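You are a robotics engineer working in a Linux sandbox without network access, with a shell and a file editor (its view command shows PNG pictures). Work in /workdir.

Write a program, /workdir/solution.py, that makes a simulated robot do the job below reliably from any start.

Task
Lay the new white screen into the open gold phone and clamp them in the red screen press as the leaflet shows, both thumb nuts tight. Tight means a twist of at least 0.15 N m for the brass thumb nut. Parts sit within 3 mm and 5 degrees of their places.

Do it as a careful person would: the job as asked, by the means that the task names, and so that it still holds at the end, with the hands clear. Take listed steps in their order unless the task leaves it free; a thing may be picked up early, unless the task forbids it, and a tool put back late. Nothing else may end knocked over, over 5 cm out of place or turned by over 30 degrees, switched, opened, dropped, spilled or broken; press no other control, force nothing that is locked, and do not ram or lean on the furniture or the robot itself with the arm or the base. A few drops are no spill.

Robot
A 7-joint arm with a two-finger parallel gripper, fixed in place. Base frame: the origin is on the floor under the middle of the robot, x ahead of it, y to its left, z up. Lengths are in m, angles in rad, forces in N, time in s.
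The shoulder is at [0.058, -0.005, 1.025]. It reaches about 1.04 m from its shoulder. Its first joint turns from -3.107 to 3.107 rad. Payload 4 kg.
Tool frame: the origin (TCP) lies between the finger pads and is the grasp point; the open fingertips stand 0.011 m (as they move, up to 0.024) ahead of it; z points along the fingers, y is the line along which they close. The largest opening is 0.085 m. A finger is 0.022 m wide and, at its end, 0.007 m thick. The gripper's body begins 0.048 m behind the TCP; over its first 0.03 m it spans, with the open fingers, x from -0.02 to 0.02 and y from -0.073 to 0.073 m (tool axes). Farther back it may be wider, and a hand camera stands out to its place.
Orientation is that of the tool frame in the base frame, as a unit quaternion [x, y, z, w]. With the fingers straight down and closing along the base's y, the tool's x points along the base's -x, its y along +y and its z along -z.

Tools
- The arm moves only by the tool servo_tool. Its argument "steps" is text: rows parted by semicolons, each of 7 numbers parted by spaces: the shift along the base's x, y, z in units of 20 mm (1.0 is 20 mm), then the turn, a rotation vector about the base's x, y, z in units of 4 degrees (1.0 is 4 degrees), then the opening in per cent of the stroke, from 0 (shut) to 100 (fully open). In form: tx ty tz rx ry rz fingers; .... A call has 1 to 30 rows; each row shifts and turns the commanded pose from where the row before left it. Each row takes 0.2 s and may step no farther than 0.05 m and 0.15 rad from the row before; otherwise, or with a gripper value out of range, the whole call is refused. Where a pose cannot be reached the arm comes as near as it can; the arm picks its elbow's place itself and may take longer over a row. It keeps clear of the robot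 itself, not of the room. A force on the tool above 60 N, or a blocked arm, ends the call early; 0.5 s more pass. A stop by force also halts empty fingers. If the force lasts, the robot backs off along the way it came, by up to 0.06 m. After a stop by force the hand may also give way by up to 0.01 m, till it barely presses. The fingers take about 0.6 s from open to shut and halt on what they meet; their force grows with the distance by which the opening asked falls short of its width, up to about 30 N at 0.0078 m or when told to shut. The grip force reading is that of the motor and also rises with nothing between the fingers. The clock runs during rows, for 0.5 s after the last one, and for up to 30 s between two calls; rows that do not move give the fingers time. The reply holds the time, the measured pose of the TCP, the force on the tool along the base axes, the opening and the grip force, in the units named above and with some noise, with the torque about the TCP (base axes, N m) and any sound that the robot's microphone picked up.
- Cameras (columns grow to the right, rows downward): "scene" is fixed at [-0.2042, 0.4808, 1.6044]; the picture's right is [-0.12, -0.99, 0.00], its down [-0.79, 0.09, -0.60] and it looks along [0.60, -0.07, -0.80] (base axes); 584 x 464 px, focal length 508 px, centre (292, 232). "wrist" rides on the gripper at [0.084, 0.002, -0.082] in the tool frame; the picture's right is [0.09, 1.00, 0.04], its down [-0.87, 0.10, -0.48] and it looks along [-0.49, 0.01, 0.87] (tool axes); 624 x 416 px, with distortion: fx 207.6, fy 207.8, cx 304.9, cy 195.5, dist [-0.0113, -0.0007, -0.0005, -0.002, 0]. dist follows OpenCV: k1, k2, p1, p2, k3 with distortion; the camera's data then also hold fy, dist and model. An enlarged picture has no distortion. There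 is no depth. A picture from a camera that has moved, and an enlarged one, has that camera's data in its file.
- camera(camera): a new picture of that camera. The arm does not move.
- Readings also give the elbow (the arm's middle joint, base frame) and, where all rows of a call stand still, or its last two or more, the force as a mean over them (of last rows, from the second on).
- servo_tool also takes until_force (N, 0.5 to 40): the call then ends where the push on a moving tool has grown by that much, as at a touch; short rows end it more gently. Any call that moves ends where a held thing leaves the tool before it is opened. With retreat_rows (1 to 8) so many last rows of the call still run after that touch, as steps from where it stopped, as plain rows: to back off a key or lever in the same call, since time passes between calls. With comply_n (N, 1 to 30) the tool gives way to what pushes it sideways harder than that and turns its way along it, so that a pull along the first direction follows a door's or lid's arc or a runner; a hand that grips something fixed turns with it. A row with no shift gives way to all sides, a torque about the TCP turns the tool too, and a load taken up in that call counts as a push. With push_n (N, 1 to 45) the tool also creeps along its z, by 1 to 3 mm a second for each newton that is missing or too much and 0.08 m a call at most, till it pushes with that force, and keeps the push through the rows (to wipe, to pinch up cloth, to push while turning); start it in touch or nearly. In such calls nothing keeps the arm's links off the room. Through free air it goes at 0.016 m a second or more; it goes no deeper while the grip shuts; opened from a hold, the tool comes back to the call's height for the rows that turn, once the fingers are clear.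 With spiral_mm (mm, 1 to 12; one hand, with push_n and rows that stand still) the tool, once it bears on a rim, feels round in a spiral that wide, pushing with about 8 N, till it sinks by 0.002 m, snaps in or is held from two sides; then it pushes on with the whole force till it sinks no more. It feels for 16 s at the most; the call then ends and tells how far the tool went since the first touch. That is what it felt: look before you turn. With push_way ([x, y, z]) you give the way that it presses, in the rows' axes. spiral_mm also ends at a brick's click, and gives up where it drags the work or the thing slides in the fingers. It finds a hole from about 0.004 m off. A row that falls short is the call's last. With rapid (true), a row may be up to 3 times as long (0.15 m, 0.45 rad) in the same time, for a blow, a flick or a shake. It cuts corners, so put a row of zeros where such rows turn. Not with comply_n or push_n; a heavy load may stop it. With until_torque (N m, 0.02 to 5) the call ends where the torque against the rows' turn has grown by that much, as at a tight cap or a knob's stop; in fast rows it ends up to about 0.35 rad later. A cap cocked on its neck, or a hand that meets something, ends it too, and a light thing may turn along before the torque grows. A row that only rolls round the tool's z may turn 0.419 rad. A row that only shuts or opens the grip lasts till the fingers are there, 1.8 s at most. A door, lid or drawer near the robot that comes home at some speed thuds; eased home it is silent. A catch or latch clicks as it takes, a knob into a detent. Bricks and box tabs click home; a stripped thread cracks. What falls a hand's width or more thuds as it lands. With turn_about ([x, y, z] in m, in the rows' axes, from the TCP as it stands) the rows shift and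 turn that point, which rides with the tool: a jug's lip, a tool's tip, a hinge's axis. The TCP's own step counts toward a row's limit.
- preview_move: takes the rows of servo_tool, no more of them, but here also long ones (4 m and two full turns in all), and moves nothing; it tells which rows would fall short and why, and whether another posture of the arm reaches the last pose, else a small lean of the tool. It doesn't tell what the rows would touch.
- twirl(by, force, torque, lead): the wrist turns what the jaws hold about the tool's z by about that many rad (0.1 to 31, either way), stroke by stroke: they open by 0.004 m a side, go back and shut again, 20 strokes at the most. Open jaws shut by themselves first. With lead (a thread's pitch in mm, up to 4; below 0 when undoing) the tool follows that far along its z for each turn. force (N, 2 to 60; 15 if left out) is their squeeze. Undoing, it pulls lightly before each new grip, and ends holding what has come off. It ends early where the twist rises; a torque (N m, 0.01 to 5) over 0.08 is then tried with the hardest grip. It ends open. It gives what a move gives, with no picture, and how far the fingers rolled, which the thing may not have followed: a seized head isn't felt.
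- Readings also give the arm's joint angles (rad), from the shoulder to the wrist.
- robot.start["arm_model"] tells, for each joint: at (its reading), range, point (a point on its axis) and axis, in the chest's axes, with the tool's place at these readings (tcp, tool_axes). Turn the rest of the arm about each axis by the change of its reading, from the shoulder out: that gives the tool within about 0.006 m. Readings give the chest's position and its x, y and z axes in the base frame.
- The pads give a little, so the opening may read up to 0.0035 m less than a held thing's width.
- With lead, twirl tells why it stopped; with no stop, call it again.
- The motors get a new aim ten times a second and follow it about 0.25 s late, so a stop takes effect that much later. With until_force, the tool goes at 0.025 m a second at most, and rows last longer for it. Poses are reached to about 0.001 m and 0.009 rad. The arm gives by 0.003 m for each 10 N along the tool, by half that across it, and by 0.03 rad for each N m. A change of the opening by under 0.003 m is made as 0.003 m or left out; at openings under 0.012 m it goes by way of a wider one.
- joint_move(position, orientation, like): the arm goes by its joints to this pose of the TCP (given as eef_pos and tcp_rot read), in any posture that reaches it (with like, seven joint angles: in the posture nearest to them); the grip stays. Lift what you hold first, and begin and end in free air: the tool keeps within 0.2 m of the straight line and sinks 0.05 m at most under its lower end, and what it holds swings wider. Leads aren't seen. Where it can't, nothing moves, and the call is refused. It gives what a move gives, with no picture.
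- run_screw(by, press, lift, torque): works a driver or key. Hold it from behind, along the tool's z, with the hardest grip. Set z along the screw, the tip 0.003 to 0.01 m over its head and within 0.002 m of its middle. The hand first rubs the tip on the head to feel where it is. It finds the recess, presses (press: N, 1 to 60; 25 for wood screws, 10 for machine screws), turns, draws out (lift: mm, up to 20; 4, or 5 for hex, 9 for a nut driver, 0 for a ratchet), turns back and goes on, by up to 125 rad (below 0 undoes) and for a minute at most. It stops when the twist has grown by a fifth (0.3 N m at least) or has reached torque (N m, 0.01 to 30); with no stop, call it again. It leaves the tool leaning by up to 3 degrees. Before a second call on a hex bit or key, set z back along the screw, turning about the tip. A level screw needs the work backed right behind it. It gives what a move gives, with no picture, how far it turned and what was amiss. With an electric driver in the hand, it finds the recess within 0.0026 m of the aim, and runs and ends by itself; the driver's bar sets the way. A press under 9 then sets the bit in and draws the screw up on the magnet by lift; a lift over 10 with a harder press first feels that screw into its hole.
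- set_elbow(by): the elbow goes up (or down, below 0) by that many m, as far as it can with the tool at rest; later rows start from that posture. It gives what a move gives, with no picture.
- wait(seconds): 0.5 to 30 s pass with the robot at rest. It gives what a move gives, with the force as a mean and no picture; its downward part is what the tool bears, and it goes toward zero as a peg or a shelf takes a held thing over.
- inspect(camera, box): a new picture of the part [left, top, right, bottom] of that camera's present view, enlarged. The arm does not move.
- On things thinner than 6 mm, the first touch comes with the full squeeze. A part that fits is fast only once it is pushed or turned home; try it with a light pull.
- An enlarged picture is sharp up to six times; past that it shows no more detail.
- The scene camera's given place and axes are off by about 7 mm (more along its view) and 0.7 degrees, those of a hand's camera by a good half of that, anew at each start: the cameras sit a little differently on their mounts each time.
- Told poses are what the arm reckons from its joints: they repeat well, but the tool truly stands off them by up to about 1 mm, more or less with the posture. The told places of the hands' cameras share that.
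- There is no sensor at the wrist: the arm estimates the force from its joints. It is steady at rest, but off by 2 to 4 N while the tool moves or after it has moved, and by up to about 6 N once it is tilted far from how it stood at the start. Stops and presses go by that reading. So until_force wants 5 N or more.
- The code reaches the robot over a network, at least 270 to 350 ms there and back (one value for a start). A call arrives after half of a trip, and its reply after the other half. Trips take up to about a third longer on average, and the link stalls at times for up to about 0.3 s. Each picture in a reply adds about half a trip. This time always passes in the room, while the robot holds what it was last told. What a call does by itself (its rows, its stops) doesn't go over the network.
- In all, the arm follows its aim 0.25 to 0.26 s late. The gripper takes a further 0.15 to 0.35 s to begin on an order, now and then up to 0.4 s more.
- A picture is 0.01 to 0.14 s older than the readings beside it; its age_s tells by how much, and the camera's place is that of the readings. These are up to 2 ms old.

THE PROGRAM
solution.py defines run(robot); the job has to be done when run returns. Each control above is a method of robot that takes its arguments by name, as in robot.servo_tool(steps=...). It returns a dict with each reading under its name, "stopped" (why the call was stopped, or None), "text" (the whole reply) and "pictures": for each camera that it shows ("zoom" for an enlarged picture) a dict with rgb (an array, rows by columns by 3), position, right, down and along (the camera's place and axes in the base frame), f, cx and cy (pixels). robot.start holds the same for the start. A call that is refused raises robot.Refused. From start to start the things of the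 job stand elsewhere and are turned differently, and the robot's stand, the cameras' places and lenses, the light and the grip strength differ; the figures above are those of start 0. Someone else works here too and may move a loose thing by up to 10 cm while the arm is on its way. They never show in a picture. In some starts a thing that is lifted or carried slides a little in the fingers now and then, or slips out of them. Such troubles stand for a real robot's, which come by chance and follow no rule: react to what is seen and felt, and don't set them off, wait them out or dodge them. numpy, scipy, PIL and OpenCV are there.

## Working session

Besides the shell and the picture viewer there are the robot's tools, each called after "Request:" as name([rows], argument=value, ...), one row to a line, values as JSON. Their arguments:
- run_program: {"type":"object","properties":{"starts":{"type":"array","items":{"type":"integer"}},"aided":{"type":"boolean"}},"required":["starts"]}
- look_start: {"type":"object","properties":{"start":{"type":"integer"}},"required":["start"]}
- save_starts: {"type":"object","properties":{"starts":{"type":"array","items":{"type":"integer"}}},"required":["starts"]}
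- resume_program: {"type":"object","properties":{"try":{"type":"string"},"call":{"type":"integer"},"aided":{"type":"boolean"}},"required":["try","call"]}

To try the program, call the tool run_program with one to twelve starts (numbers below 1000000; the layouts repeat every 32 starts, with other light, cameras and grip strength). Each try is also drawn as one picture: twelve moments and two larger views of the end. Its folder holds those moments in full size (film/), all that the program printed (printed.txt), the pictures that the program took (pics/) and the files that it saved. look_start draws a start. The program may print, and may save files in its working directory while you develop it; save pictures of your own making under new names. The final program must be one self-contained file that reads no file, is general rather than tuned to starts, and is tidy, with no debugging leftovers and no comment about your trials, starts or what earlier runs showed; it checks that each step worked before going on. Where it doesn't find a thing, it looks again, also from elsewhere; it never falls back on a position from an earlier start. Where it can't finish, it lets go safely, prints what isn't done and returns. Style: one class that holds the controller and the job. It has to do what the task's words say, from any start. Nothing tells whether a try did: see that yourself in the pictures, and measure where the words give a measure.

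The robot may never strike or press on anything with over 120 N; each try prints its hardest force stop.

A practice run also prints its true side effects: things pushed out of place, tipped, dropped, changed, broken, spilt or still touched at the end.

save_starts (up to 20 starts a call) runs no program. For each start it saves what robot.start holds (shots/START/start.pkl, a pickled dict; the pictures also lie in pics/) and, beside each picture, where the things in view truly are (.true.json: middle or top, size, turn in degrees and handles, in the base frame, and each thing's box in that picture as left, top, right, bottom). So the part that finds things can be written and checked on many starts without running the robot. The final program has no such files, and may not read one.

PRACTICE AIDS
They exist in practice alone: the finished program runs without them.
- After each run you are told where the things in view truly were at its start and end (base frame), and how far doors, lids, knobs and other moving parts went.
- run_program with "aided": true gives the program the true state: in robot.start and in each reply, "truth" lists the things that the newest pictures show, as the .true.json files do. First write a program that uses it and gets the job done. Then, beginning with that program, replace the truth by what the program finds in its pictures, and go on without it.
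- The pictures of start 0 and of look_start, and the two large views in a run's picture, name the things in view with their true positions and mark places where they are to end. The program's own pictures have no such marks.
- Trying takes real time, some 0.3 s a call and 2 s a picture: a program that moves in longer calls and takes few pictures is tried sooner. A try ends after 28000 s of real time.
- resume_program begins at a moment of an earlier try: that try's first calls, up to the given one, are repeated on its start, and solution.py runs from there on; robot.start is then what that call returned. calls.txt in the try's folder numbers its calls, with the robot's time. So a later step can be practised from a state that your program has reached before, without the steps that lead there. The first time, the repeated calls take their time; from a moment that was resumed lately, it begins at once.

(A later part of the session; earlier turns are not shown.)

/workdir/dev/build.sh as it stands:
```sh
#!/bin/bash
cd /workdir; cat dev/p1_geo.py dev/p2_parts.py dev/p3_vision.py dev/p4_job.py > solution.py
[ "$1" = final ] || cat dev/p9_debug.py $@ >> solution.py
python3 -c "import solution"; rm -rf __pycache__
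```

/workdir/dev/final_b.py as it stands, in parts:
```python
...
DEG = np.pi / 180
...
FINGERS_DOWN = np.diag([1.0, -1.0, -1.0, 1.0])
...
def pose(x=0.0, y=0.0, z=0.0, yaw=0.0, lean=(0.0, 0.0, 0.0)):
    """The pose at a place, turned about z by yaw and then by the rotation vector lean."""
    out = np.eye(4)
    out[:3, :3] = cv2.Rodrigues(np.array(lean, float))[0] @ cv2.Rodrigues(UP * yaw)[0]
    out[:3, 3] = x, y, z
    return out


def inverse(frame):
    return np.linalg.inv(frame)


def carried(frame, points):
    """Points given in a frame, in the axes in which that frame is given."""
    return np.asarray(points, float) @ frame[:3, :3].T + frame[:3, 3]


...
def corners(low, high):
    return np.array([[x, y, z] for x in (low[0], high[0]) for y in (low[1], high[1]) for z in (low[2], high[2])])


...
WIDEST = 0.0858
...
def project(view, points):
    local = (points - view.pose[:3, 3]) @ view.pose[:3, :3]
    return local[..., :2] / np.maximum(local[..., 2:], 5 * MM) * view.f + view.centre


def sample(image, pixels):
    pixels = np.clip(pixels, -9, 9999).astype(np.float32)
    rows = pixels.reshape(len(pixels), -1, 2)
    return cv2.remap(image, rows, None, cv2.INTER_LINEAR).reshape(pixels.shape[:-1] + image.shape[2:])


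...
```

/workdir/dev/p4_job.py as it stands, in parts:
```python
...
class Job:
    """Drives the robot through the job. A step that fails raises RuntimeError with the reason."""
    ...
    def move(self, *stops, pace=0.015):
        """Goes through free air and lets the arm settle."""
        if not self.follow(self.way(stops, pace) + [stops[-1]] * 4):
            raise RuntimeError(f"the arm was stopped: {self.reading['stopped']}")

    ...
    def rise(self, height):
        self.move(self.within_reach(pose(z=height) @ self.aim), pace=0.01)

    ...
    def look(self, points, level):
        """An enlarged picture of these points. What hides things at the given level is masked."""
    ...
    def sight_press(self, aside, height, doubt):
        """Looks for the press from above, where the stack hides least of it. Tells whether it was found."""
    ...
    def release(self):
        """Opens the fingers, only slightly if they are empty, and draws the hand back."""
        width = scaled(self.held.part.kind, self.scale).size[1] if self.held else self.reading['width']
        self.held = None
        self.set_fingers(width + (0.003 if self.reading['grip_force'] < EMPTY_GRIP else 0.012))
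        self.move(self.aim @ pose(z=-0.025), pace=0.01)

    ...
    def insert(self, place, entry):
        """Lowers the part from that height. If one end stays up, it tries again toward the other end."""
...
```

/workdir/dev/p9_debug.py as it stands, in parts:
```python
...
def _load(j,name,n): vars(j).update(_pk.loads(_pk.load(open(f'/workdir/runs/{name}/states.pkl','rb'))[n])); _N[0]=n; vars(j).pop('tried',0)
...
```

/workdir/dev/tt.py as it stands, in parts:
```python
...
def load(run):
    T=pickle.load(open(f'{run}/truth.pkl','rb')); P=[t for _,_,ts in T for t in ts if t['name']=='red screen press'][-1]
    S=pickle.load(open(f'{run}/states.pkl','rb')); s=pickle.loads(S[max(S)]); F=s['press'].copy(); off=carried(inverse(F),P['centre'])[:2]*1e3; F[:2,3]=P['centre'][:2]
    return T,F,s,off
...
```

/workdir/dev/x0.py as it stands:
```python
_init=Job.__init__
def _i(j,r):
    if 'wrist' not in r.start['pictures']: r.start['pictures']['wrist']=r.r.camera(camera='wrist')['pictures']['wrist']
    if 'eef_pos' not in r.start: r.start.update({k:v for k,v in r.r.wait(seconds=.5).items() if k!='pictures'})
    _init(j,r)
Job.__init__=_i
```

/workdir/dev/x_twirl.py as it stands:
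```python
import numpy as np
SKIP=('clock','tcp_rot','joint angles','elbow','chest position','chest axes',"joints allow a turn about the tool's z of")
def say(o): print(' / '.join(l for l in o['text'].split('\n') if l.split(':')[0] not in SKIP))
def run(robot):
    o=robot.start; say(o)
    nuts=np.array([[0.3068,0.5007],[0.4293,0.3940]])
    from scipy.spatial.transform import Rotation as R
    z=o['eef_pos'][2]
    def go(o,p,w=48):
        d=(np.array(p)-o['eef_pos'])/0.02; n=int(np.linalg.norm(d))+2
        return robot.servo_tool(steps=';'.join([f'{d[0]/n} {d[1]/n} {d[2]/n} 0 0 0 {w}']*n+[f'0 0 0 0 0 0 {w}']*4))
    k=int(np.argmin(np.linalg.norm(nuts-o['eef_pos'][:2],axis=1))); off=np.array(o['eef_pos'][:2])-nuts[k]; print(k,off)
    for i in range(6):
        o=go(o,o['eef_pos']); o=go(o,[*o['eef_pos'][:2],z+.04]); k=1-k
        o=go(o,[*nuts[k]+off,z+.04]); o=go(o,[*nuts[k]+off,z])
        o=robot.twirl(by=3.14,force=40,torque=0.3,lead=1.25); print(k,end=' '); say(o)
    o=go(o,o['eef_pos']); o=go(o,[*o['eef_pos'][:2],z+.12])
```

Request:
resume_program(try="059_start152", call=393)

```text
start 152: the program ran to its end; ended at 1462 s after 32 calls; force stops 0; side effects: none; picture: runs/061_start152/film.png
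truly, at the start (base frame, m): green silicone mould middle [0.235, 0.524, 0.77], turned 50.0 degrees; open gold phone middle [0.468, 0.326, 0.769], turned 70.0 degrees; new white screen middle [0.105, 0.634, 0.767], turned 52.0 degrees; blue foam pad middle [0.166, 0.588, 0.77], turned -121.0 degrees; silver pressure plate middle [0.532, 0.278, 0.769], turned -103.0 degrees; yellow cross bar middle [0.332, 0.367, 0.77], turned 139.0 degrees; white washer middle [0.603, 0.261, 0.768], turned -31.0 degrees; white washer middle [0.635, 0.232, 0.768], turned -63.0 degrees; brass thumb nut middle [0.617, 0.349, 0.76], turned 10.0 degrees; brass thumb nut middle [0.633, 0.129, 0.76], turned 19.0 degrees; water bottle cap middle [0.767, 0.299, 0.92], turned -77.0 degrees
truly, at the end (base frame, m): green silicone mould middle [0.369, 0.447, 0.778], turned 139.0 degrees; open gold phone middle [0.37, 0.447, 0.782], turned -41.0 degrees; blue foam pad middle [0.369, 0.448, 0.79], turned -42.0 degrees; silver pressure plate middle [0.369, 0.448, 0.797], turned -41.0 degrees; yellow cross bar middle [0.369, 0.447, 0.804], turned 139.0 degrees; white washer middle [0.306, 0.5, 0.81], turned -35.0 degrees; white washer middle [0.428, 0.395, 0.811], turned -28.0 degrees; brass thumb nut middle [0.307, 0.5, 0.819], turned 27.0 degrees; brass thumb nut middle [0.43, 0.394, 0.821], turned -133.0 degrees; leaflet middle [0.447, 0.593, 0.885], turned -40.0 degrees; red screen press middle [0.368, 0.447, 0.795], turned -41.0 degrees; long black board middle [0.351, 0.425, 0.759], turned -40.0 degrees; white phone middle [0.208, 0.783, 0.756], turned 50.0 degrees; warming plate switch middle [0.342, 0.854, 0.79], turned to -14.0 degrees (shut -14.0, open 14.0); tester contact lid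 middle [0.523, 0.831, 0.821], turned to -0.0 degrees (shut 0.0, open 105.0); warming plate dial middle [0.295, 0.885, 0.79], turned to 45.3 degrees (shut 0.0, open 180.0)
truly, parts that move: UV lamp start key slides from 0 (shut) to 1 (open) mm: -0 at the start, -0 to -0 on the way, -0 at the end; ultrasonic bath lid turns from 0 (shut) to 105 (open) degrees: -0 at the start, -0 to -0 on the way, -0 at the end; warming plate dial turns from 0 (shut) to 180 (open) degrees: 45.3 at the start, 45.3 to 45.3 on the way, 45.3 at the end; warming plate switch turns from -14 (shut) to 14 (open) degrees: -14 at the start, -14 to -14 on the way, -14 at the end; tester contact lid turns from 0 (shut) to 105 (open) degrees: -0 at the start, -0 to -0 on the way, -0 at the end
eef_pos: [0.3068, 0.5004, 0.8446] / wrist_force: [-2.0, 0.3, 0.3] / mean force: [-2.03, 0.46, 0.33] / moment: [-0.1, -0.62, 0.07] / width: 0.0387 / grip_force: 0.1 / fingers rolled: 1.78 / strokes: 3 / stopped: the twist at the wrist rose to the torque asked for
0 [ 0.     -0.0003]
1 eef_pos: [0.43, 0.395, 0.8447] / wrist_force: [-0.5, -0.4, -0.8] / mean force: [-0.48, -0.41, -0.82] / moment: [-0.14, -0.18, 0.24] / width: 0.0408 / grip_force: 0.1 / fingers rolled: 3.142 / strokes: 2
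0 eef_pos: [0.3067, 0.5003, 0.8431] / wrist_force: [-2.2, 0.5, -1.7] / mean force: [-2.22, 0.54, -1.77] / moment: [-0.16, -0.54, -0.03] / width: 0.0408 / grip_force: 0.1 / fingers rolled: 2.81 / strokes: 3 / stopped: the twist at the wrist rose to the torque asked for
1 eef_pos: [0.4295, 0.3944, 0.8444] / wrist_force: [-0.8, 0.8, -1.3] / mean force: [-0.76, 0.73, -1.25] / moment: [-0.06, -0.29, 0.19] / width: 0.0393 / grip_force: 0.1 / fingers rolled: 3.142 / strokes: 2
0 eef_pos: [0.3064, 0.5006, 0.8454] / wrist_force: [-2.0, -0.5, -0.9] / mean force: [-1.89, -0.54, -1.0] / moment: [0.11, -0.42, 0.27] / width: 0.0408 / grip_force: 0.0 / fingers rolled: 3.142 / strokes: 5
1 eef_pos: [0.4297, 0.3943, 0.8443] / wrist_force: [-0.6, 0.5, -2.1] / mean force: [-0.54, 0.37, -2.14] / moment: [-0.12, -0.36, 0.04] / width: 0.0413 / grip_force: 0.2 / fingers rolled: 3.142 / strokes: 3
0 eef_pos: [0.3066, 0.5001, 0.8455] / wrist_force: [-1.1, 0.0, -1.2] / mean force: [-1.2, 0.1, -1.13] / moment: [0.08, -0.47, 0.09] / width: 0.0405 / grip_force: 0.0 / fingers rolled: 1.85 / strokes: 4 / stopped: the twist at the wrist rose to the torque asked for
```

```bash
cd /workdir && cp solution.py dev/x_twirl.py; cp dev/final_b.py solution.py
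```

```text
(no output)
```

```bash
cd /workdir && cat > dev/x_common.py <<'E'
import numpy as np
from scipy.spatial.transform import Rotation as R
def nuts(robot):
    t=robot.camera(camera='scene').get('truth',[])
    n=[x for x in t if 'thumb nut' in x['name']]
    if len(n)<2: n=[x for x in robot.camera(camera='wrist').get('truth',[]) if 'thumb nut' in x['name']] or n
    return sorted([(x['centre'],x['yaw'],x['tilt']) for x in n])
def go(robot,o,p,w=48,turn=0):
    d=(np.array(p)-o['eef_pos'])/0.02; n=int(max(np.linalg.norm(d),abs(turn)/8))+2
    return robot.servo_tool(steps=';'.join([f'{d[0]/n} {d[1]/n} {d[2]/n} 0 0 {turn/4/n} {w}']*n+[f'0 0 0 0 0 0 {w}']*4))
def yaw(o):
    m=R.from_quat(o['tcp_rot']).as_matrix(); return np.degrees(np.arctan2(m[1,0],m[0,0]))
E
cat > dev/x_twist.py <<'E'
def run(robot):
    o=robot.start; z=o['eef_pos'][2]; print(o.get('fingers rolled'),o['stopped'])
    o=go(robot,o,o['eef_pos']); o=go(robot,o,[*o['eef_pos'][:2],z+.1]); N=nuts(robot); print(N)
    for c,_,_ in N:
        o=go(robot,o,[*c[:2],z+.04]); o=go(robot,o,[*c[:2],z]); o=go(robot,o,o['eef_pos'],0)
        m0=robot.wait(seconds=1)['moment'][2]; out=[]
        for i in range(8):
            robot.servo_tool(steps='0 0 0 0 0 -0.25 0;0 0 0 0 0 -0.25 0;0 0 0 0 0 0 0'); o=robot.wait(seconds=.5)
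            a=[y for p,y,_ in nuts(robot) if abs(p[0]-c[0])<.02]
            out.append(f"{o['moment'][2]-m0:.2f}@{a[0] if a else '?'}")
        print(o['width'],o['grip_force'],*out)
        o=go(robot,o,o['eef_pos']); print(' open',round(o['moment'][2]-m0,2)); o=go(robot,o,[*o['eef_pos'][:2],z+.1])
E
cat dev/x_common.py dev/x_twist.py > solution.py
```

```text
(no output)
```

Request:
resume_program(try="059_start152", call=528, aided=true)

```text
start 152: the program ran to its end; ended at 1815 s after 63 calls; force stops 0; side effects: none; picture: runs/062_start152/film.png
truly, at the start (base frame, m): green silicone mould middle [0.235, 0.524, 0.77], turned 50.0 degrees; open gold phone middle [0.468, 0.326, 0.769], turned 70.0 degrees; new white screen middle [0.105, 0.634, 0.767], turned 52.0 degrees; blue foam pad middle [0.166, 0.588, 0.77], turned -121.0 degrees; silver pressure plate middle [0.532, 0.278, 0.769], turned -103.0 degrees; yellow cross bar middle [0.332, 0.367, 0.77], turned 139.0 degrees; white washer middle [0.603, 0.261, 0.768], turned -31.0 degrees; white washer middle [0.635, 0.232, 0.768], turned -63.0 degrees; brass thumb nut middle [0.617, 0.349, 0.76], turned 10.0 degrees; brass thumb nut middle [0.633, 0.129, 0.76], turned 19.0 degrees; water bottle cap middle [0.767, 0.299, 0.92], turned -77.0 degrees
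truly, at the end (base frame, m): green silicone mould middle [0.369, 0.448, 0.777], turned 139.0 degrees; open gold phone middle [0.369, 0.448, 0.782], turned -41.0 degrees; blue foam pad middle [0.369, 0.449, 0.79], turned -42.0 degrees; silver pressure plate middle [0.368, 0.448, 0.797], turned -41.0 degrees; yellow cross bar middle [0.369, 0.448, 0.804], turned 139.0 degrees; white washer middle [0.306, 0.501, 0.81], turned -43.0 degrees; white washer middle [0.429, 0.394, 0.81], turned -37.0 degrees; brass thumb nut middle [0.307, 0.501, 0.819], turned 129.0 degrees; brass thumb nut middle [0.429, 0.394, 0.82], turned -94.0 degrees; red screen press middle [0.368, 0.447, 0.795], turned -41.0 degrees; long black board middle [0.35, 0.425, 0.759], turned -40.0 degrees; leaflet middle [0.447, 0.593, 0.885], turned -40.0 degrees; screen cloth middle [0.703, 0.419, 0.754], its own corners [[0.596, 0.409, 0.754], [0.71, 0.316, 0.754], [0.806, 0.428, 0.754], [0.691, 0.521, 0.754]], 100% lying open; water bottle cap middle [0.767, 0.299, 0.92], turned -77.0 degrees; water bottle middle [0.767, 0.299, 0.839], turned -77.0 degrees
truly, parts that move: warming plate switch turns from -14 (shut) to 14 (open) degrees: -14 at the start, -14 to -14 on the way, -14 at the end; warming plate dial turns from 0 (shut) to 180 (open) degrees: 45.3 at the start, 45.3 to 45.3 on the way, 45.3 at the end; ultrasonic bath lid turns from 0 (shut) to 105 (open) degrees: -0 at the start, -0 to -0 on the way, -0 at the end; tester contact lid turns from 0 (shut) to 105 (open) degrees: -0 at the start, -0 to -0 on the way, -0 at the end
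0.192 the twist at the wrist rose to the torque asked for
[([0.307, 0.501, 0.819], 84.0, 0), ([0.429, 0.394, 0.82], -106.0, 0)]
0.0255 38.6 -0.49@71.0 -0.29@69.0 -0.36@66.0 -0.46@64.0 -0.47@62.0 -0.44@60.0 -0.32@58.0 -0.35@56.0
 open -0.31
0.0255 38.6 -0.29@-80.0 -0.09@-82.0 -0.06@-85.0 -0.09@-87.0 -0.16@-89.0 0.14@-91.0 -0.18@-93.0 -0.16@-95.0
 open -0.06
```

```bash
cd /workdir && cat > dev/x_tw2.py <<'E'
def run(robot):
    o=robot.start; z=o['eef_pos'][2]; print(o.get('fingers rolled'),o['stopped'],z)
    o=go(robot,o,o['eef_pos']); o=go(robot,o,[*o['eef_pos'][:2],z+.1]); N=nuts(robot); print(N)
    k=int(np.argmin([abs(c[0]-o['eef_pos'][0]) for c,_,_ in N]))
    for i in range(10):
        k=1-k; c=N[k][0]
        o=go(robot,o,[*c[:2],z+.04],turn=(109-yaw(o)+90)%360-90); o=go(robot,o,[*c[:2],z])
        o=t=robot.twirl(by=3.14,force=40,torque=0.3,lead=1.25)
        o=go(robot,o,o['eef_pos']); o=go(robot,o,[*o['eef_pos'][:2],z+.1])
        print(k,t['fingers rolled'],t['strokes'],(t['stopped'] or '')[-22:],t['eef_pos'][2],[(p[2],y) for p,y,_ in nuts(robot)])
E
cat dev/x_common.py dev/x_tw2.py > solution.py
```

```text
(no output)
```

Request:
resume_program(try="059_start152", call=393, aided=true)

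```text
start 152: the program ran to its end; ended at 1505 s after 63 calls; force stops 0; side effects: none; picture: runs/063_start152/film.png
truly, at the start (base frame, m): green silicone mould middle [0.235, 0.524, 0.77], turned 50.0 degrees; open gold phone middle [0.468, 0.326, 0.769], turned 70.0 degrees; new white screen middle [0.105, 0.634, 0.767], turned 52.0 degrees; blue foam pad middle [0.166, 0.588, 0.77], turned -121.0 degrees; silver pressure plate middle [0.532, 0.278, 0.769], turned -103.0 degrees; yellow cross bar middle [0.332, 0.367, 0.77], turned 139.0 degrees; white washer middle [0.603, 0.261, 0.768], turned -31.0 degrees; white washer middle [0.635, 0.232, 0.768], turned -63.0 degrees; brass thumb nut middle [0.617, 0.349, 0.76], turned 10.0 degrees; brass thumb nut middle [0.633, 0.129, 0.76], turned 19.0 degrees; water bottle cap middle [0.767, 0.299, 0.92], turned -77.0 degrees
truly, at the end (base frame, m): green silicone mould middle [0.369, 0.447, 0.777], turned 139.0 degrees; open gold phone middle [0.37, 0.447, 0.782], turned -41.0 degrees; blue foam pad middle [0.369, 0.448, 0.79], turned -42.0 degrees; silver pressure plate middle [0.369, 0.448, 0.797], turned -41.0 degrees; yellow cross bar middle [0.369, 0.447, 0.804], turned 139.0 degrees; white washer middle [0.306, 0.5, 0.81], turned -35.0 degrees; white washer middle [0.429, 0.395, 0.811], turned -32.0 degrees; brass thumb nut middle [0.307, 0.5, 0.819], turned 31.0 degrees; brass thumb nut middle [0.43, 0.394, 0.821], turned 129.0 degrees; leaflet middle [0.447, 0.593, 0.885], turned -40.0 degrees; red screen press middle [0.368, 0.447, 0.795], turned -41.0 degrees; long black board middle [0.351, 0.425, 0.759], turned -40.0 degrees; white phone middle [0.208, 0.783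, 0.756], turned 50.0 degrees; warming plate switch middle [0.342, 0.854, 0.79], turned to -14.0 degrees (shut -14.0, open 14.0); tester contact lid middle [0.523, 0.831, 0.821], turned to -0.0 degrees (shut 0.0, open 105.0); battery tester middle [0.515, 0.818, 0.789], turned -30.0 degrees
truly, parts that move: warming plate switch turns from -14 (shut) to 14 (open) degrees: -14 at the start, -14 to -14 on the way, -14 at the end; warming plate dial turns from 0 (shut) to 180 (open) degrees: 45.3 at the start, 45.3 to 45.3 on the way, 45.3 at the end; tester contact lid turns from 0 (shut) to 105 (open) degrees: -0 at the start, -0 to -0 on the way, -0 at the end; ultrasonic bath lid turns from 0 (shut) to 105 (open) degrees: -0 at the start, -0 to -0 on the way, -0 at the end
1.78 the twist at the wrist rose to the torque asked for 0.8446
[([0.307, 0.5, 0.819], 55.0, 0), ([0.43, 0.394, 0.82], 76.0, 0)]
1 3.142 2  0.844 [(0.819, -167.0), (0.82, -51.0)]
0 3.142 2  0.8441 [(0.819, 84.0), (0.82, 65.0)]
1 3.142 2  0.8436 [(0.819, 121.0), (0.82, 4.0)]
0 1.902 3 o the torque asked for 0.8445 [(0.819, 42.0), (0.82, 78.0)]
1 3.142 2  0.8443 [(0.819, -167.0), (0.82, -51.0)]
0 3.142 2  0.844 [(0.819, 83.0), (0.82, 60.0)]
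1 3.142 2  0.8445 [(0.819, 119.0), (0.82, -19.0)]
0 1.902 3 o the torque asked for 0.8449 [(0.819, 27.0), (0.821, 126.0)]
1 3.142 2  0.8439 [(0.819, 102.0), (0.82, 54.0)]
0 1.047 3 o the torque asked for 0.8452 [(0.819, 30.0), (0.821, 127.0)]
```

```bash
cd /workdir && cp dev/final_b.py solution.py
```

```text
(no output)
```

```bash
cd /workdir && cat > dev/x_tw3.py <<'E'
def run(robot):
    o=robot.start; z=o['eef_pos'][2]; print(o.get('fingers rolled'),o['stopped'],z)
    o=go(robot,o,o['eef_pos']); o=go(robot,o,[*o['eef_pos'][:2],z+.1]); N=nuts(robot); print(N)
    def A(): return [y for p,y,_ in nuts(robot)]
    def watch(n):
        out=[A()]
        for s in (3,10,30,30)[:n]: robot.wait(seconds=s); out.append(A())
        return out
    print('rest',*watch(4))
    k=int(np.argmin([abs(c[0]-o['eef_pos'][0]) for c,_,_ in N]))
    for i in range(4):
        k=1-k; c=N[k][0]
        o=go(robot,o,[*c[:2],z+.04],turn=(109-yaw(o)+90)%360-90); o=go(robot,o,[*c[:2],z])
        o=t=robot.twirl(by=3.14,force=40,torque=0.3,lead=1.25)
        o=go(robot,o,o['eef_pos']); o=go(robot,o,[*o['eef_pos'][:2],z+.1])
        print(k,t['fingers rolled'],t['strokes'],(t['stopped'] or '')[-22:],*watch(3))
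E
cat dev/x_common.py dev/x_tw3.py > solution.py
```

```text
(no output)
```

Request:
resume_program(try="059_start152", call=528, aided=true)

```text
start 152: the program ran to its end; ended at 2095 s after 60 calls; force stops 0; side effects: none; picture: runs/064_start152/film.png
truly, at the start (base frame, m): green silicone mould middle [0.235, 0.524, 0.77], turned 50.0 degrees; open gold phone middle [0.468, 0.326, 0.769], turned 70.0 degrees; new white screen middle [0.105, 0.634, 0.767], turned 52.0 degrees; blue foam pad middle [0.166, 0.588, 0.77], turned -121.0 degrees; silver pressure plate middle [0.532, 0.278, 0.769], turned -103.0 degrees; yellow cross bar middle [0.332, 0.367, 0.77], turned 139.0 degrees; white washer middle [0.603, 0.261, 0.768], turned -31.0 degrees; white washer middle [0.635, 0.232, 0.768], turned -63.0 degrees; brass thumb nut middle [0.617, 0.349, 0.76], turned 10.0 degrees; brass thumb nut middle [0.633, 0.129, 0.76], turned 19.0 degrees; water bottle cap middle [0.767, 0.299, 0.92], turned -77.0 degrees
truly, at the end (base frame, m): green silicone mould middle [0.369, 0.448, 0.777], turned 139.0 degrees; open gold phone middle [0.369, 0.448, 0.782], turned -41.0 degrees; blue foam pad middle [0.369, 0.449, 0.79], turned -42.0 degrees; silver pressure plate middle [0.368, 0.448, 0.797], turned -41.0 degrees; yellow cross bar middle [0.369, 0.448, 0.804], turned 139.0 degrees; white washer middle [0.306, 0.501, 0.81], turned -43.0 degrees; white washer middle [0.429, 0.394, 0.81], turned -37.0 degrees; brass thumb nut middle [0.307, 0.501, 0.819], turned 103.0 degrees; brass thumb nut middle [0.429, 0.394, 0.82], turned -106.0 degrees; red screen press middle [0.368, 0.447, 0.795], turned -41.0 degrees; long black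 board middle [0.35, 0.425, 0.759], turned -40.0 degrees; leaflet middle [0.447, 0.593, 0.885], turned -40.0 degrees; screen cloth middle [0.703, 0.419, 0.754], its own corners [[0.596, 0.409, 0.754], [0.71, 0.316, 0.754], [0.806, 0.428, 0.754], [0.691, 0.521, 0.754]], 100% lying open; water bottle cap middle [0.767, 0.299, 0.92], turned -77.0 degrees; water bottle middle [0.767, 0.299, 0.839], turned -77.0 degrees
truly, parts that move: warming plate switch turns from -14 (shut) to 14 (open) degrees: -14 at the start, -14 to -14 on the way, -14 at the end; warming plate dial turns from 0 (shut) to 180 (open) degrees: 45.3 at the start, 45.3 to 45.3 on the way, 45.3 at the end; tester contact lid turns from 0 (shut) to 105 (open) degrees: -0 at the start, -0 to -0 on the way, -0 at the end
0.192 the twist at the wrist rose to the torque asked for 0.8441
[([0.307, 0.501, 0.819], 84.0, 0), ([0.429, 0.394, 0.82], -106.0, 0)]
rest [84.0, -106.0] [84.0, -106.0] [84.0, -106.0] [84.0, -106.0] [84.0, -106.0]
0 0.035 2 o the torque asked for [77.0, -94.0] [77.0, -94.0] [77.0, -94.0] [77.0, -94.0]
1 0.192 2 o the torque asked for [97.0, -106.0] [97.0, -106.0] [97.0, -106.0] [97.0, -106.0]
0 0.035 2 o the torque asked for [82.0, -95.0] [82.0, -95.0] [82.0, -95.0] [82.0, -95.0]
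1 0.035 2 o the torque asked for [103.0, -106.0] [103.0, -106.0] [103.0, -106.0] [103.0, -106.0]
```

Request:
resume_program(try="060_start152", call=350, aided=true)

```text
start 152: the program ran to its end; ended at 1476 s after 60 calls; force stops 0; side effects: none; picture: runs/065_start152/film.png
truly, at the start (base frame, m): green silicone mould middle [0.235, 0.524, 0.77], turned 50.0 degrees; open gold phone middle [0.468, 0.326, 0.769], turned 70.0 degrees; new white screen middle [0.105, 0.634, 0.767], turned 52.0 degrees; blue foam pad middle [0.166, 0.588, 0.77], turned -121.0 degrees; silver pressure plate middle [0.532, 0.278, 0.769], turned -103.0 degrees; yellow cross bar middle [0.332, 0.367, 0.77], turned 139.0 degrees; white washer middle [0.603, 0.261, 0.768], turned -31.0 degrees; white washer middle [0.635, 0.232, 0.768], turned -63.0 degrees; brass thumb nut middle [0.617, 0.349, 0.76], turned 10.0 degrees; brass thumb nut middle [0.633, 0.129, 0.76], turned 19.0 degrees; water bottle cap middle [0.767, 0.299, 0.92], turned -77.0 degrees
truly, at the end (base frame, m): green silicone mould middle [0.369, 0.447, 0.777], turned 139.0 degrees; open gold phone middle [0.369, 0.447, 0.782], turned -41.0 degrees; blue foam pad middle [0.368, 0.448, 0.79], turned -41.0 degrees; silver pressure plate middle [0.368, 0.447, 0.797], turned -41.0 degrees; yellow cross bar middle [0.369, 0.446, 0.804], turned 139.0 degrees; white washer middle [0.43, 0.393, 0.81], turned -28.0 degrees; white washer middle [0.307, 0.5, 0.81], turned -71.0 degrees; brass thumb nut middle [0.307, 0.499, 0.819], turned 107.0 degrees; brass thumb nut middle [0.43, 0.394, 0.819], turned -154.0 degrees; leaflet middle [0.447, 0.593, 0.885], turned -40.0 degrees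; red screen press middle [0.368, 0.447, 0.795], turned -41.0 degrees; long black board middle [0.351, 0.426, 0.759], turned -40.0 degrees; white phone middle [0.208, 0.783, 0.756], turned 50.0 degrees; warming plate switch middle [0.342, 0.854, 0.79], turned to -14.0 degrees (shut -14.0, open 14.0); tester contact lid middle [0.523, 0.831, 0.821], turned to -0.0 degrees (shut 0.0, open 105.0); battery tester middle [0.515, 0.818, 0.789], turned -30.0 degrees
truly, parts that move: UV lamp start key slides from 0 (shut) to 1 (open) mm: -0 at the start, -0 to -0 on the way, -0 at the end; ultrasonic bath lid turns from 0 (shut) to 105 (open) degrees: -0 at the start, -0 to -0 on the way, -0 at the end; warming plate dial turns from 0 (shut) to 180 (open) degrees: 45.3 at the start, 45.3 to 45.3 on the way, 45.3 at the end; warming plate switch turns from -14 (shut) to 14 (open) degrees: -14 at the start, -14 to -14 on the way, -14 at the end; tester contact lid turns from 0 (shut) to 105 (open) degrees: -0 at the start, -0 to -0 on the way, -0 at the end
0.367 the twist at the wrist rose to the torque asked for 0.8437
[([0.307, 0.5, 0.819], 110.0, 0), ([0.43, 0.394, 0.82], -147.0, 0)]
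rest [110.0, -147.0] [110.0, -147.0] [110.0, -147.0] [110.0, -147.0] [110.0, -147.0]
1 0.035 2 o the torque asked for [110.0, -150.0] [110.0, -150.0] [110.0, -150.0] [110.0, -150.0]
0 0.384 2 o the torque asked for [108.0, -150.0] [108.0, -150.0] [108.0, -150.0] [108.0, -150.0]
1 0.192 2 o the torque asked for [108.0, -154.0] [108.0, -154.0] [108.0, -154.0] [108.0, -154.0]
0 0.401 2 o the torque asked for [107.0, -154.0] [107.0, -154.0] [107.0, -154.0] [107.0, -154.0]
```

```bash
cd /workdir && cp dev/final_b.py solution.py; for d in runs/05[59]_*; do echo -n "${d##*start}:$(grep -c twirl $d/calls.txt) "; done
```

```text
134:10 135:13 136:15 137:10 138:13 139:10 140:12 141:13 142:12 143:13 154:14 156:13 144:12 145:14 146:14 147:9 148:11 149:13 150:14 151:10 152:34 153:14 155:12 157:13 
```

```bash
cd /workdir && python - <<'E'
import pickle,sys
sys.path.insert(0,'/workdir')
print(sorted(pickle.load(open('runs/060_start152/states.pkl','rb'))))
E
cat > dev/x_side.py <<'E'
def _x(j):
    _load(j,'060_start152',354); j.aim=j.tool; j.opening=j.reading['width']; j.release(); j.rise(.05)
    j.sight_press(0,.2,.012)
    j.opening=WIDEST; out=[]
    def at(x,y,z): return j.press@pose(x,y,z,90*DEG,lean=(45*DEG,0,0))@FINGERS_DOWN
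    t=at(0,0,0); 
    if (inverse(j.press)@t@j.mount)[2,3]>.05: at=lambda x,y,z: j.press@pose(x,y,z,-90*DEG,lean=(45*DEG,0,0))@FINGERS_DOWN
    j.move(at(0,-.07,.15))
    for x in (-.06,0,.06):
        j.move(at(x,-.07,.035))
        v=j.look(carried(j.press,corners((x-.04,-.03,-.012),(x+.04,0,.06))),np.inf)
        out.append(dict(rgb=v.rgb.astype(np.uint8),pose=v.pose,f=v.f,centre=v.centre,press=j.press))
    j.rise(.1)
    _pk.dump(out,open('side.pkl','wb'))
Job.run=_x
E
dev/build.sh dev/x0.py dev/x_side.py
```

```text
[23, 39, 50, 61, 75, 85, 102, 111, 123, 133, 143, 153, 166, 177, 191, 201, 212, 222, 235, 245, 257, 354]
```

Request:
resume_program(try="060_start152", call=350)

```text
start 152: the program ran to its end; ended at 1138 s after 14 calls; force stops 0; side effects: none; picture: runs/066_start152/film.png
truly, at the start (base frame, m): green silicone mould middle [0.235, 0.524, 0.77], turned 50.0 degrees; open gold phone middle [0.468, 0.326, 0.769], turned 70.0 degrees; new white screen middle [0.105, 0.634, 0.767], turned 52.0 degrees; blue foam pad middle [0.166, 0.588, 0.77], turned -121.0 degrees; silver pressure plate middle [0.532, 0.278, 0.769], turned -103.0 degrees; yellow cross bar middle [0.332, 0.367, 0.77], turned 139.0 degrees; white washer middle [0.603, 0.261, 0.768], turned -31.0 degrees; white washer middle [0.635, 0.232, 0.768], turned -63.0 degrees; brass thumb nut middle [0.617, 0.349, 0.76], turned 10.0 degrees; brass thumb nut middle [0.633, 0.129, 0.76], turned 19.0 degrees; water bottle cap middle [0.767, 0.299, 0.92], turned -77.0 degrees
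truly, at the end (base frame, m): green silicone mould middle [0.369, 0.447, 0.777], turned 139.0 degrees; open gold phone middle [0.369, 0.447, 0.782], turned -41.0 degrees; new white screen middle [0.368, 0.447, 0.785], turned 139.0 degrees; blue foam pad middle [0.368, 0.448, 0.79], turned -41.0 degrees; silver pressure plate middle [0.369, 0.447, 0.797], turned -41.0 degrees; yellow cross bar middle [0.369, 0.446, 0.804], turned 139.0 degrees; white washer middle [0.43, 0.393, 0.81], turned -28.0 degrees; white washer middle [0.307, 0.5, 0.81], turned -71.0 degrees; brass thumb nut middle [0.307, 0.5, 0.819], turned 110.0 degrees; brass thumb nut middle [0.43, 0.394, 0.82], turned -147.0 degrees; red screen press middle [0.369, 0.447, 0.795], turned -41.0 degrees; long black board middle [0.351, 0.426, 0.759], turned -40.0 degrees; leaflet middle [0.447, 0.593, 0.885], turned -40.0 degrees; screen cloth middle [0.703, 0.419, 0.754], its own corners [[0.596, 0.409, 0.754], [0.71, 0.316, 0.754], [0.806, 0.428, 0.754], [0.691, 0.521, 0.754]], 100% lying open; water bottle cap middle [0.767, 0.299, 0.92], turned -77.0 degrees; water bottle middle [0.767, 0.299, 0.839], turned -77.0 degrees
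truly, parts that move: warming plate switch turns from -14 (shut) to 14 (open) degrees: -14 at the start, -14 to -14 on the way, -14 at the end; warming plate dial turns from 0 (shut) to 180 (open) degrees: 45.3 at the start, 45.3 to 45.3 on the way, 45.3 at the end
```

Request:
resume_program(try="059_start152", call=528)

```text
start 152: the program ran to its end; ended at 1759 s after 14 calls; force stops 0; side effects: none; picture: runs/067_start152/film.png
truly, at the start (base frame, m): green silicone mould middle [0.235, 0.524, 0.77], turned 50.0 degrees; open gold phone middle [0.468, 0.326, 0.769], turned 70.0 degrees; new white screen middle [0.105, 0.634, 0.767], turned 52.0 degrees; blue foam pad middle [0.166, 0.588, 0.77], turned -121.0 degrees; silver pressure plate middle [0.532, 0.278, 0.769], turned -103.0 degrees; yellow cross bar middle [0.332, 0.367, 0.77], turned 139.0 degrees; white washer middle [0.603, 0.261, 0.768], turned -31.0 degrees; white washer middle [0.635, 0.232, 0.768], turned -63.0 degrees; brass thumb nut middle [0.617, 0.349, 0.76], turned 10.0 degrees; brass thumb nut middle [0.633, 0.129, 0.76], turned 19.0 degrees; water bottle cap middle [0.767, 0.299, 0.92], turned -77.0 degrees
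truly, at the end (base frame, m): green silicone mould middle [0.369, 0.448, 0.777], turned 139.0 degrees; open gold phone middle [0.369, 0.448, 0.782], turned -41.0 degrees; new white screen middle [0.369, 0.448, 0.785], turned 139.0 degrees; blue foam pad middle [0.369, 0.449, 0.79], turned -42.0 degrees; silver pressure plate middle [0.368, 0.448, 0.797], turned -41.0 degrees; yellow cross bar middle [0.369, 0.448, 0.804], turned 139.0 degrees; white washer middle [0.306, 0.501, 0.81], turned -43.0 degrees; white washer middle [0.429, 0.394, 0.81], turned -37.0 degrees; brass thumb nut middle [0.307, 0.501, 0.819], turned 84.0 degrees; brass thumb nut middle [0.429, 0.394, 0.82], turned -106.0 degrees; red screen press middle [0.368, 0.447, 0.795], turned -41.0 degrees; long black board middle [0.35, 0.425, 0.759], turned -40.0 degrees; leaflet middle [0.447, 0.593, 0.885], turned -40.0 degrees; screen cloth middle [0.703, 0.419, 0.754], its own corners [[0.596, 0.409, 0.754], [0.71, 0.316, 0.754], [0.806, 0.428, 0.754], [0.691, 0.521, 0.754]], 100% lying open; water bottle cap middle [0.767, 0.299, 0.92], turned -77.0 degrees; water bottle middle [0.767, 0.299, 0.839], turned -77.0 degrees
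truly, parts that move: ultrasonic bath lid turns from 0 (shut) to 105 (open) degrees: -0 at the start, -0 to -0 on the way, -0 at the end; warming plate switch turns from -14 (shut) to 14 (open) degrees: -14 at the start, -14 to -14 on the way, -14 at the end
```

```bash
cd /workdir && cp dev/final_b.py solution.py; cat > dev/side.py <<'E'
import pickle,sys,glob,numpy as np,cv2
from types import SimpleNamespace as NS
sys.path.insert(0,'/workdir/dev')
import final_b as S
rows=[]
for r in sys.argv[1:]:
    V=pickle.load(open(glob.glob(f'/workdir/runs/{r}_*/side.pkl')[0],'rb')); t=[]
    for v,x in zip(V,(-.06,0,.06)):
        v=NS(**v); xs,zs=np.meshgrid(np.linspace(x-.035,x+.035,630),np.linspace(.056,-.006,558))
        t.append(S.sample(v.rgb,S.project(v,S.carried(v.press,np.dstack([xs,0*xs-.025,zs])))))
    rows.append(np.hstack(t))
M=np.vstack(rows).astype(float); M=255*(M/M.max())**.7
cv2.imwrite('/workdir/v/a.png',M.astype(np.uint8)[...,::-1])
E
python dev/side.py 066 067
```

```text
(no output)
```

View /workdir/v/a.png

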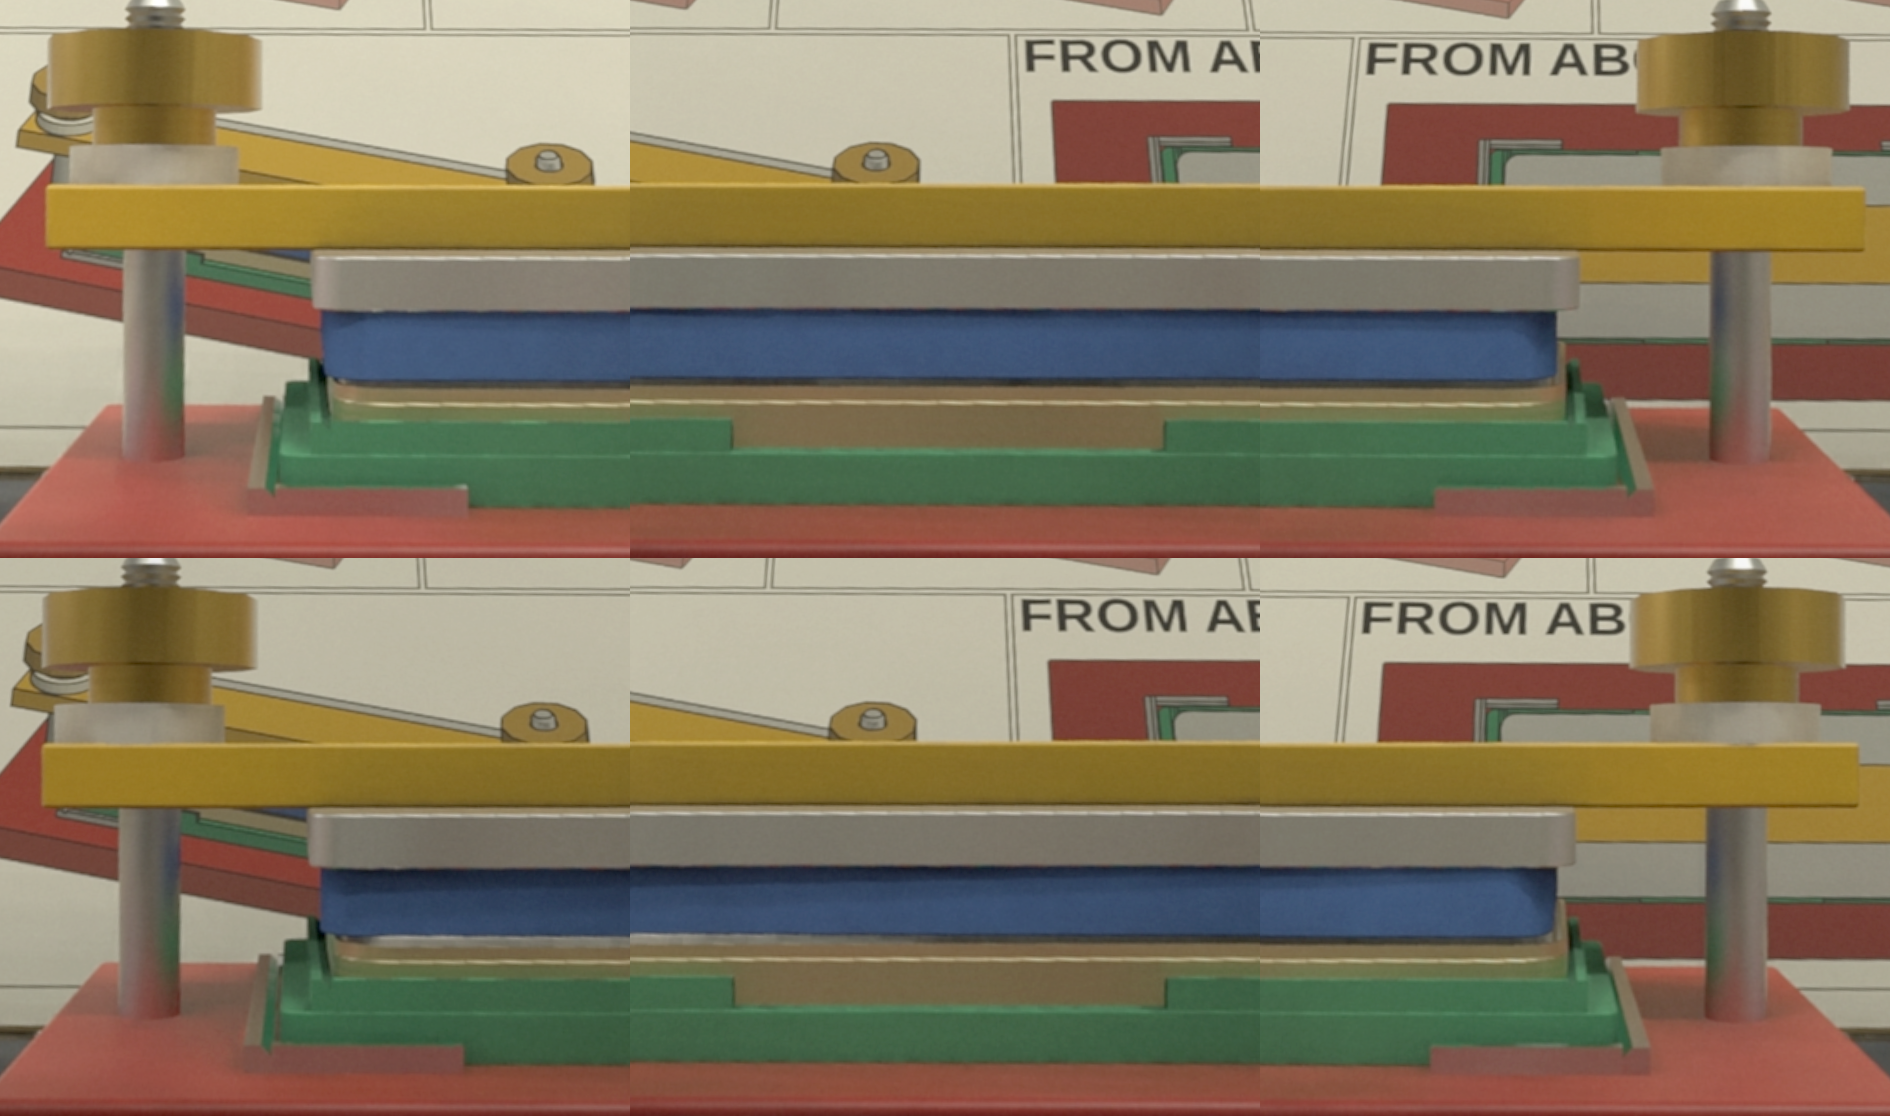

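```bash
cd /workdir && for d in runs/0[0-5]*_*; do n=$(grep -c twirl $d/calls.txt 2>/dev/null); [ "${n:-0}" -gt 15 ] && echo -n "${d##*/}:$n "; done; echo
cat > dev/x_tw4.py <<'E'
def run(robot):
    o=robot.start; z=o['eef_pos'][2]
    o=go(robot,o,o['eef_pos']); o=go(robot,o,[*o['eef_pos'][:2],z+.1]); N=nuts(robot)
    def A(): return [y for p,y,_ in nuts(robot)]
    for k in (0,1):
      c=N[k][0]
      for by,tq in ((-2.5,1),(3.14,.05),(3.14,.1),(3.14,.15),(3.14,.2),(3.14,.3),(3.14,.4),(3.14,.5),(3.14,.7)):
        o=go(robot,o,[*c[:2],z+.04],turn=(109-yaw(o)+90)%360-90); o=go(robot,o,[*c[:2],z])
        o=t=robot.twirl(by=by,force=40,torque=tq,lead=1.25*np.sign(by))
        o=go(robot,o,o['eef_pos']); o=go(robot,o,[*o['eef_pos'][:2],z+.1])
        print(k,tq,t['fingers rolled'],t['strokes'],(t['stopped'] or '')[-40:],A())
E
cat dev/x_common.py dev/x_tw4.py > solution.py
```

```text
026_start13:18 041_start29:20 047_start109:42 049_start118:22 051_start116:21 053_start125:21 053_start126:21 053_start132:22 059_start152:34 
```

Request:
resume_program(try="060_start152", call=350, aided=true)

```text
start 152: the program crashed; ended at 1131 s after 10 calls; force stops 0; side effects: none; picture: runs/068_start152/film.png
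truly, at the start (base frame, m): green silicone mould middle [0.235, 0.524, 0.77], turned 50.0 degrees; open gold phone middle [0.468, 0.326, 0.769], turned 70.0 degrees; new white screen middle [0.105, 0.634, 0.767], turned 52.0 degrees; blue foam pad middle [0.166, 0.588, 0.77], turned -121.0 degrees; silver pressure plate middle [0.532, 0.278, 0.769], turned -103.0 degrees; yellow cross bar middle [0.332, 0.367, 0.77], turned 139.0 degrees; white washer middle [0.603, 0.261, 0.768], turned -31.0 degrees; white washer middle [0.635, 0.232, 0.768], turned -63.0 degrees; brass thumb nut middle [0.617, 0.349, 0.76], turned 10.0 degrees; brass thumb nut middle [0.633, 0.129, 0.76], turned 19.0 degrees; water bottle cap middle [0.767, 0.299, 0.92], turned -77.0 degrees
truly, at the end (base frame, m): green silicone mould middle [0.369, 0.447, 0.777], turned 139.0 degrees; open gold phone middle [0.369, 0.447, 0.782], turned -41.0 degrees; blue foam pad middle [0.368, 0.448, 0.79], turned -41.0 degrees; silver pressure plate middle [0.369, 0.447, 0.797], turned -41.0 degrees; yellow cross bar middle [0.369, 0.446, 0.804], turned 139.0 degrees; white washer middle [0.43, 0.393, 0.81], turned -28.0 degrees; brass thumb nut middle [0.307, 0.499, 0.82], turned -132.0 degrees; brass thumb nut middle [0.43, 0.394, 0.819], turned -147.0 degrees; leaflet middle [0.447, 0.593, 0.885], turned -40.0 degrees; red screen press middle [0.369, 0.447, 0.795], turned -41.0 degrees; long black board middle [0.351, 0.426, 0.759], turned -40.0 degrees; white phone middle [0.208, 0.783, 0.756], turned 50.0 degrees; warming plate switch middle [0.342, 0.854, 0.79], turned to -14.0 degrees (shut -14.0, open 14.0); tester contact lid middle [0.523, 0.831, 0.821], turned to -0.0 degrees (shut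 0.0, open 105.0); battery tester middle [0.515, 0.818, 0.789], turned -30.0 degrees; warming plate dial middle [0.295, 0.885, 0.79], turned to 45.3 degrees (shut 0.0, open 180.0)
truly, parts that move: warming plate switch turns from -14 (shut) to 14 (open) degrees: -14 at the start, -14 to -14 on the way, -14 at the end; warming plate dial turns from 0 (shut) to 180 (open) degrees: 45.3 at the start, 45.3 to 45.3 on the way, 45.3 at the end; tester contact lid turns from 0 (shut) to 105 (open) degrees: -0 at the start, -0 to -0 on the way, -0 at the end
0 1 -2.496 2  [-132.0, -147.0]
Traceback (most recent call last):
  File "solution.py", line 20, in run
    o=go(robot,o,[*c[:2],z+.04],turn=(109-yaw(o)+90)%360-90); o=go(robot,o,[*c[:2],z])
  File "solution.py", line 10, in go
    return robot.servo_tool(steps=';'.join([f'{d[0]/n} {d[1]/n} {d[2]/n} 0 0 {turn/4/n} {w}']*n+[f'0 0 0 0 0 0 {w}']*4))
           ~~~~~~~~~~~~~~~~^^^^^^^^^^^^^^^^^^^^^^^^^^^^^^^^^^^^^^^^^^^^^^^^^^^^^^^^^^^^^^^^^^^^^^^^^^^^^^^^^^^^^^^^^^^^^
Refused: the rows must be a list of 1 to 30 entries
```

```bash
cd /workdir && cp dev/final_b.py solution.py; python - <<'E'
import glob,json,os
c=[l.split() for l in open('/workdir/runs/059_start152/calls.txt')]
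ins=[(x[0],x[1]) for x in c if x[3]=='inspect']
P=sorted(glob.glob('/workdir/runs/059_start152/pics/*zoom.png'))
print(len(ins),len(P))
import numpy as np
a=np.radians(-40.5); out=[]
for (n,t),p in list(zip(ins,P))[:72]:
    j=json.load(open(p[:-4]+'.json')); pos=np.array(j['position']); al=np.array(j['along'])
    h=pos+al*(0.785-pos[2])/al[2]-[.369,.447,0]
    out.append(f"{n}:{os.path.basename(p)[:3]}({(h[0]*np.cos(a)+h[1]*np.sin(a))*1e3:.0f})")
print(*out)
E
```

```text
160 160
3:004(-12) 5:007(17) 7:010(-5) 9:013(-22) 18:025(32) 20:028(-35) 23:032(327) 25:035(279) 27:038(-1) 29:041(-281) 31:044(-156) 33:046(-155) 39:054(-156) 41:057(-36) 43:059(-37) 45:061(-37) 48:065(-47) 51:069(-38) 54:073(143) 56:075(140) 62:082(140) 65:086(20) 67:088(20) 69:090(20) 74:096(31) 77:100(23) 79:102(-328) 81:105(-328) 87:112(-328) 90:116(-31) 92:118(-30) 95:121(-40) 98:125(-31) 104:132(-29) 106:134(-254) 108:136(-256) 113:142(-256) 115:145(-29) 117:147(-29) 120:150(-40) 123:153(-31) 125:156(219) 127:158(213) 136:168(220) 138:170(216) 144:177(215) 146:179(-27) 148:181(-26) 151:184(-37) 154:188(-29) 156:190(2) 158:192(-14) 164:199(-15) 166:201(-14) 168:203(-14) 171:206(-23) 175:211(-24) 177:213(284) 179:215(294) 188:225(294) 190:228(283) 196:234(283) 199:238(-90) 201:240(-89) 204:243(-91) 209:248(-86) 211:250(-104) 214:254(350) 216:256(359) 222:262(361) 224:264(79) 226:267(79)
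```

```bash
cd /workdir && for r in 047_start109 049_start118 051_start116 053_start125 053_start126 053_start132; do echo $r $(grep 'fingers rolled' runs/$r/dbg.txt | tail -n +5 | head -24 | sed 's/.*rolled: \([0-9.]\{3\}\)[0-9]* . strokes: \([0-9]*\).*| \(.\).*/\1:\2\3/'); done
sed -i 's/abs(turn)\/8))+2/abs(turn)\/20))+2/' dev/x_common.py; sed -i 's/(109-yaw(o)+90)%360-90/(109-yaw(o)+180)%360-180/' dev/x_tw4.py
python - <<'E'
s=open('/workdir/dev/x_common.py').read()
i=s.index('def go'); k=s.index('def yaw')
s=s[:i]+'''def go(robot,o,p,w=48,turn=0):
    d=(np.array(p)-o['eef_pos'])/0.02; n=int(max(np.linalg.norm(d),abs(turn)/8))+2
    rows=[f'{d[0]/n} {d[1]/n} {d[2]/n} 0 0 {turn/4/n} {w}']*n+[f'0 0 0 0 0 0 {w}']*4
    for i in range(0,len(rows),30): o=robot.servo_tool(steps=';'.join(rows[i:i+30]))
    return o
'''+s[k:]
open('/workdir/dev/x_common.py','w').write(s)
E
cat dev/x_common.py dev/x_tw4.py > solution.py
```

```text
047_start109 3.2:2N 3.1:2N 3.1:2N 3.1:2N 3.1:2N 1.6:3t 3.1:2N 3.1:3N 3.1:3N 3.1:3N 3.1:3N 3.1:3N 3.1:3N 3.1:3N 3.1:3N 3.1:3N 3.1:3N 3.1:4N 3.1:3N 3.1:3N 3.1:3N 3.1:3N 3.1:3N 3.1:3N
049_start118 5.2:3N 3.9:2N 3.1:2N 3.1:2N 3.1:2N 3.1:2N 3.1:2N 3.1:2N 3.1:3N 3.1:3N 3.1:3N 3.1:3N 3.1:3N 3.1:3N 0.1:2t 0.3:2t 0.1:2t 0.3:2t
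051_start116 0.2:2t 0.0:2t 0.0:2t 2.6:3t 0.3:2t 0.3:2t 0.3:2t
053_start125 3.5:2N 3.1:2N 3.1:2N 3.1:2N 3.1:2N 2.4:3t 0.7:2t 0.0:2t 3.1:2N 0.0:2t 0.0:2t 0.2:2t 3.1:3N 0.1:2t 0.7:2t 0.2:2t 0.0:2t
053_start126 5.9:3N 4.6:3N 3.1:2N 3.1:2N 2.7:3t 0.9:2t 0.0:2t 3.1:2N 0.0:2t 1.0:2t 0.0:2t 3.1:2N 3.1:3N 1.0:2t 0.0:2t 0.0:2t 0.0:2t
053_start132 10.:4N 9.4:4N 3.1:2N 3.1:2N 3.1:2N 3.1:3N 3.1:3N 3.1:2N 3.1:3N 3.1:3N 3.1:3N 3.1:3N 3.1:3N 3.1:3N 0.2:2t 0.0:2t 0.1:2t 0.0:2t
```

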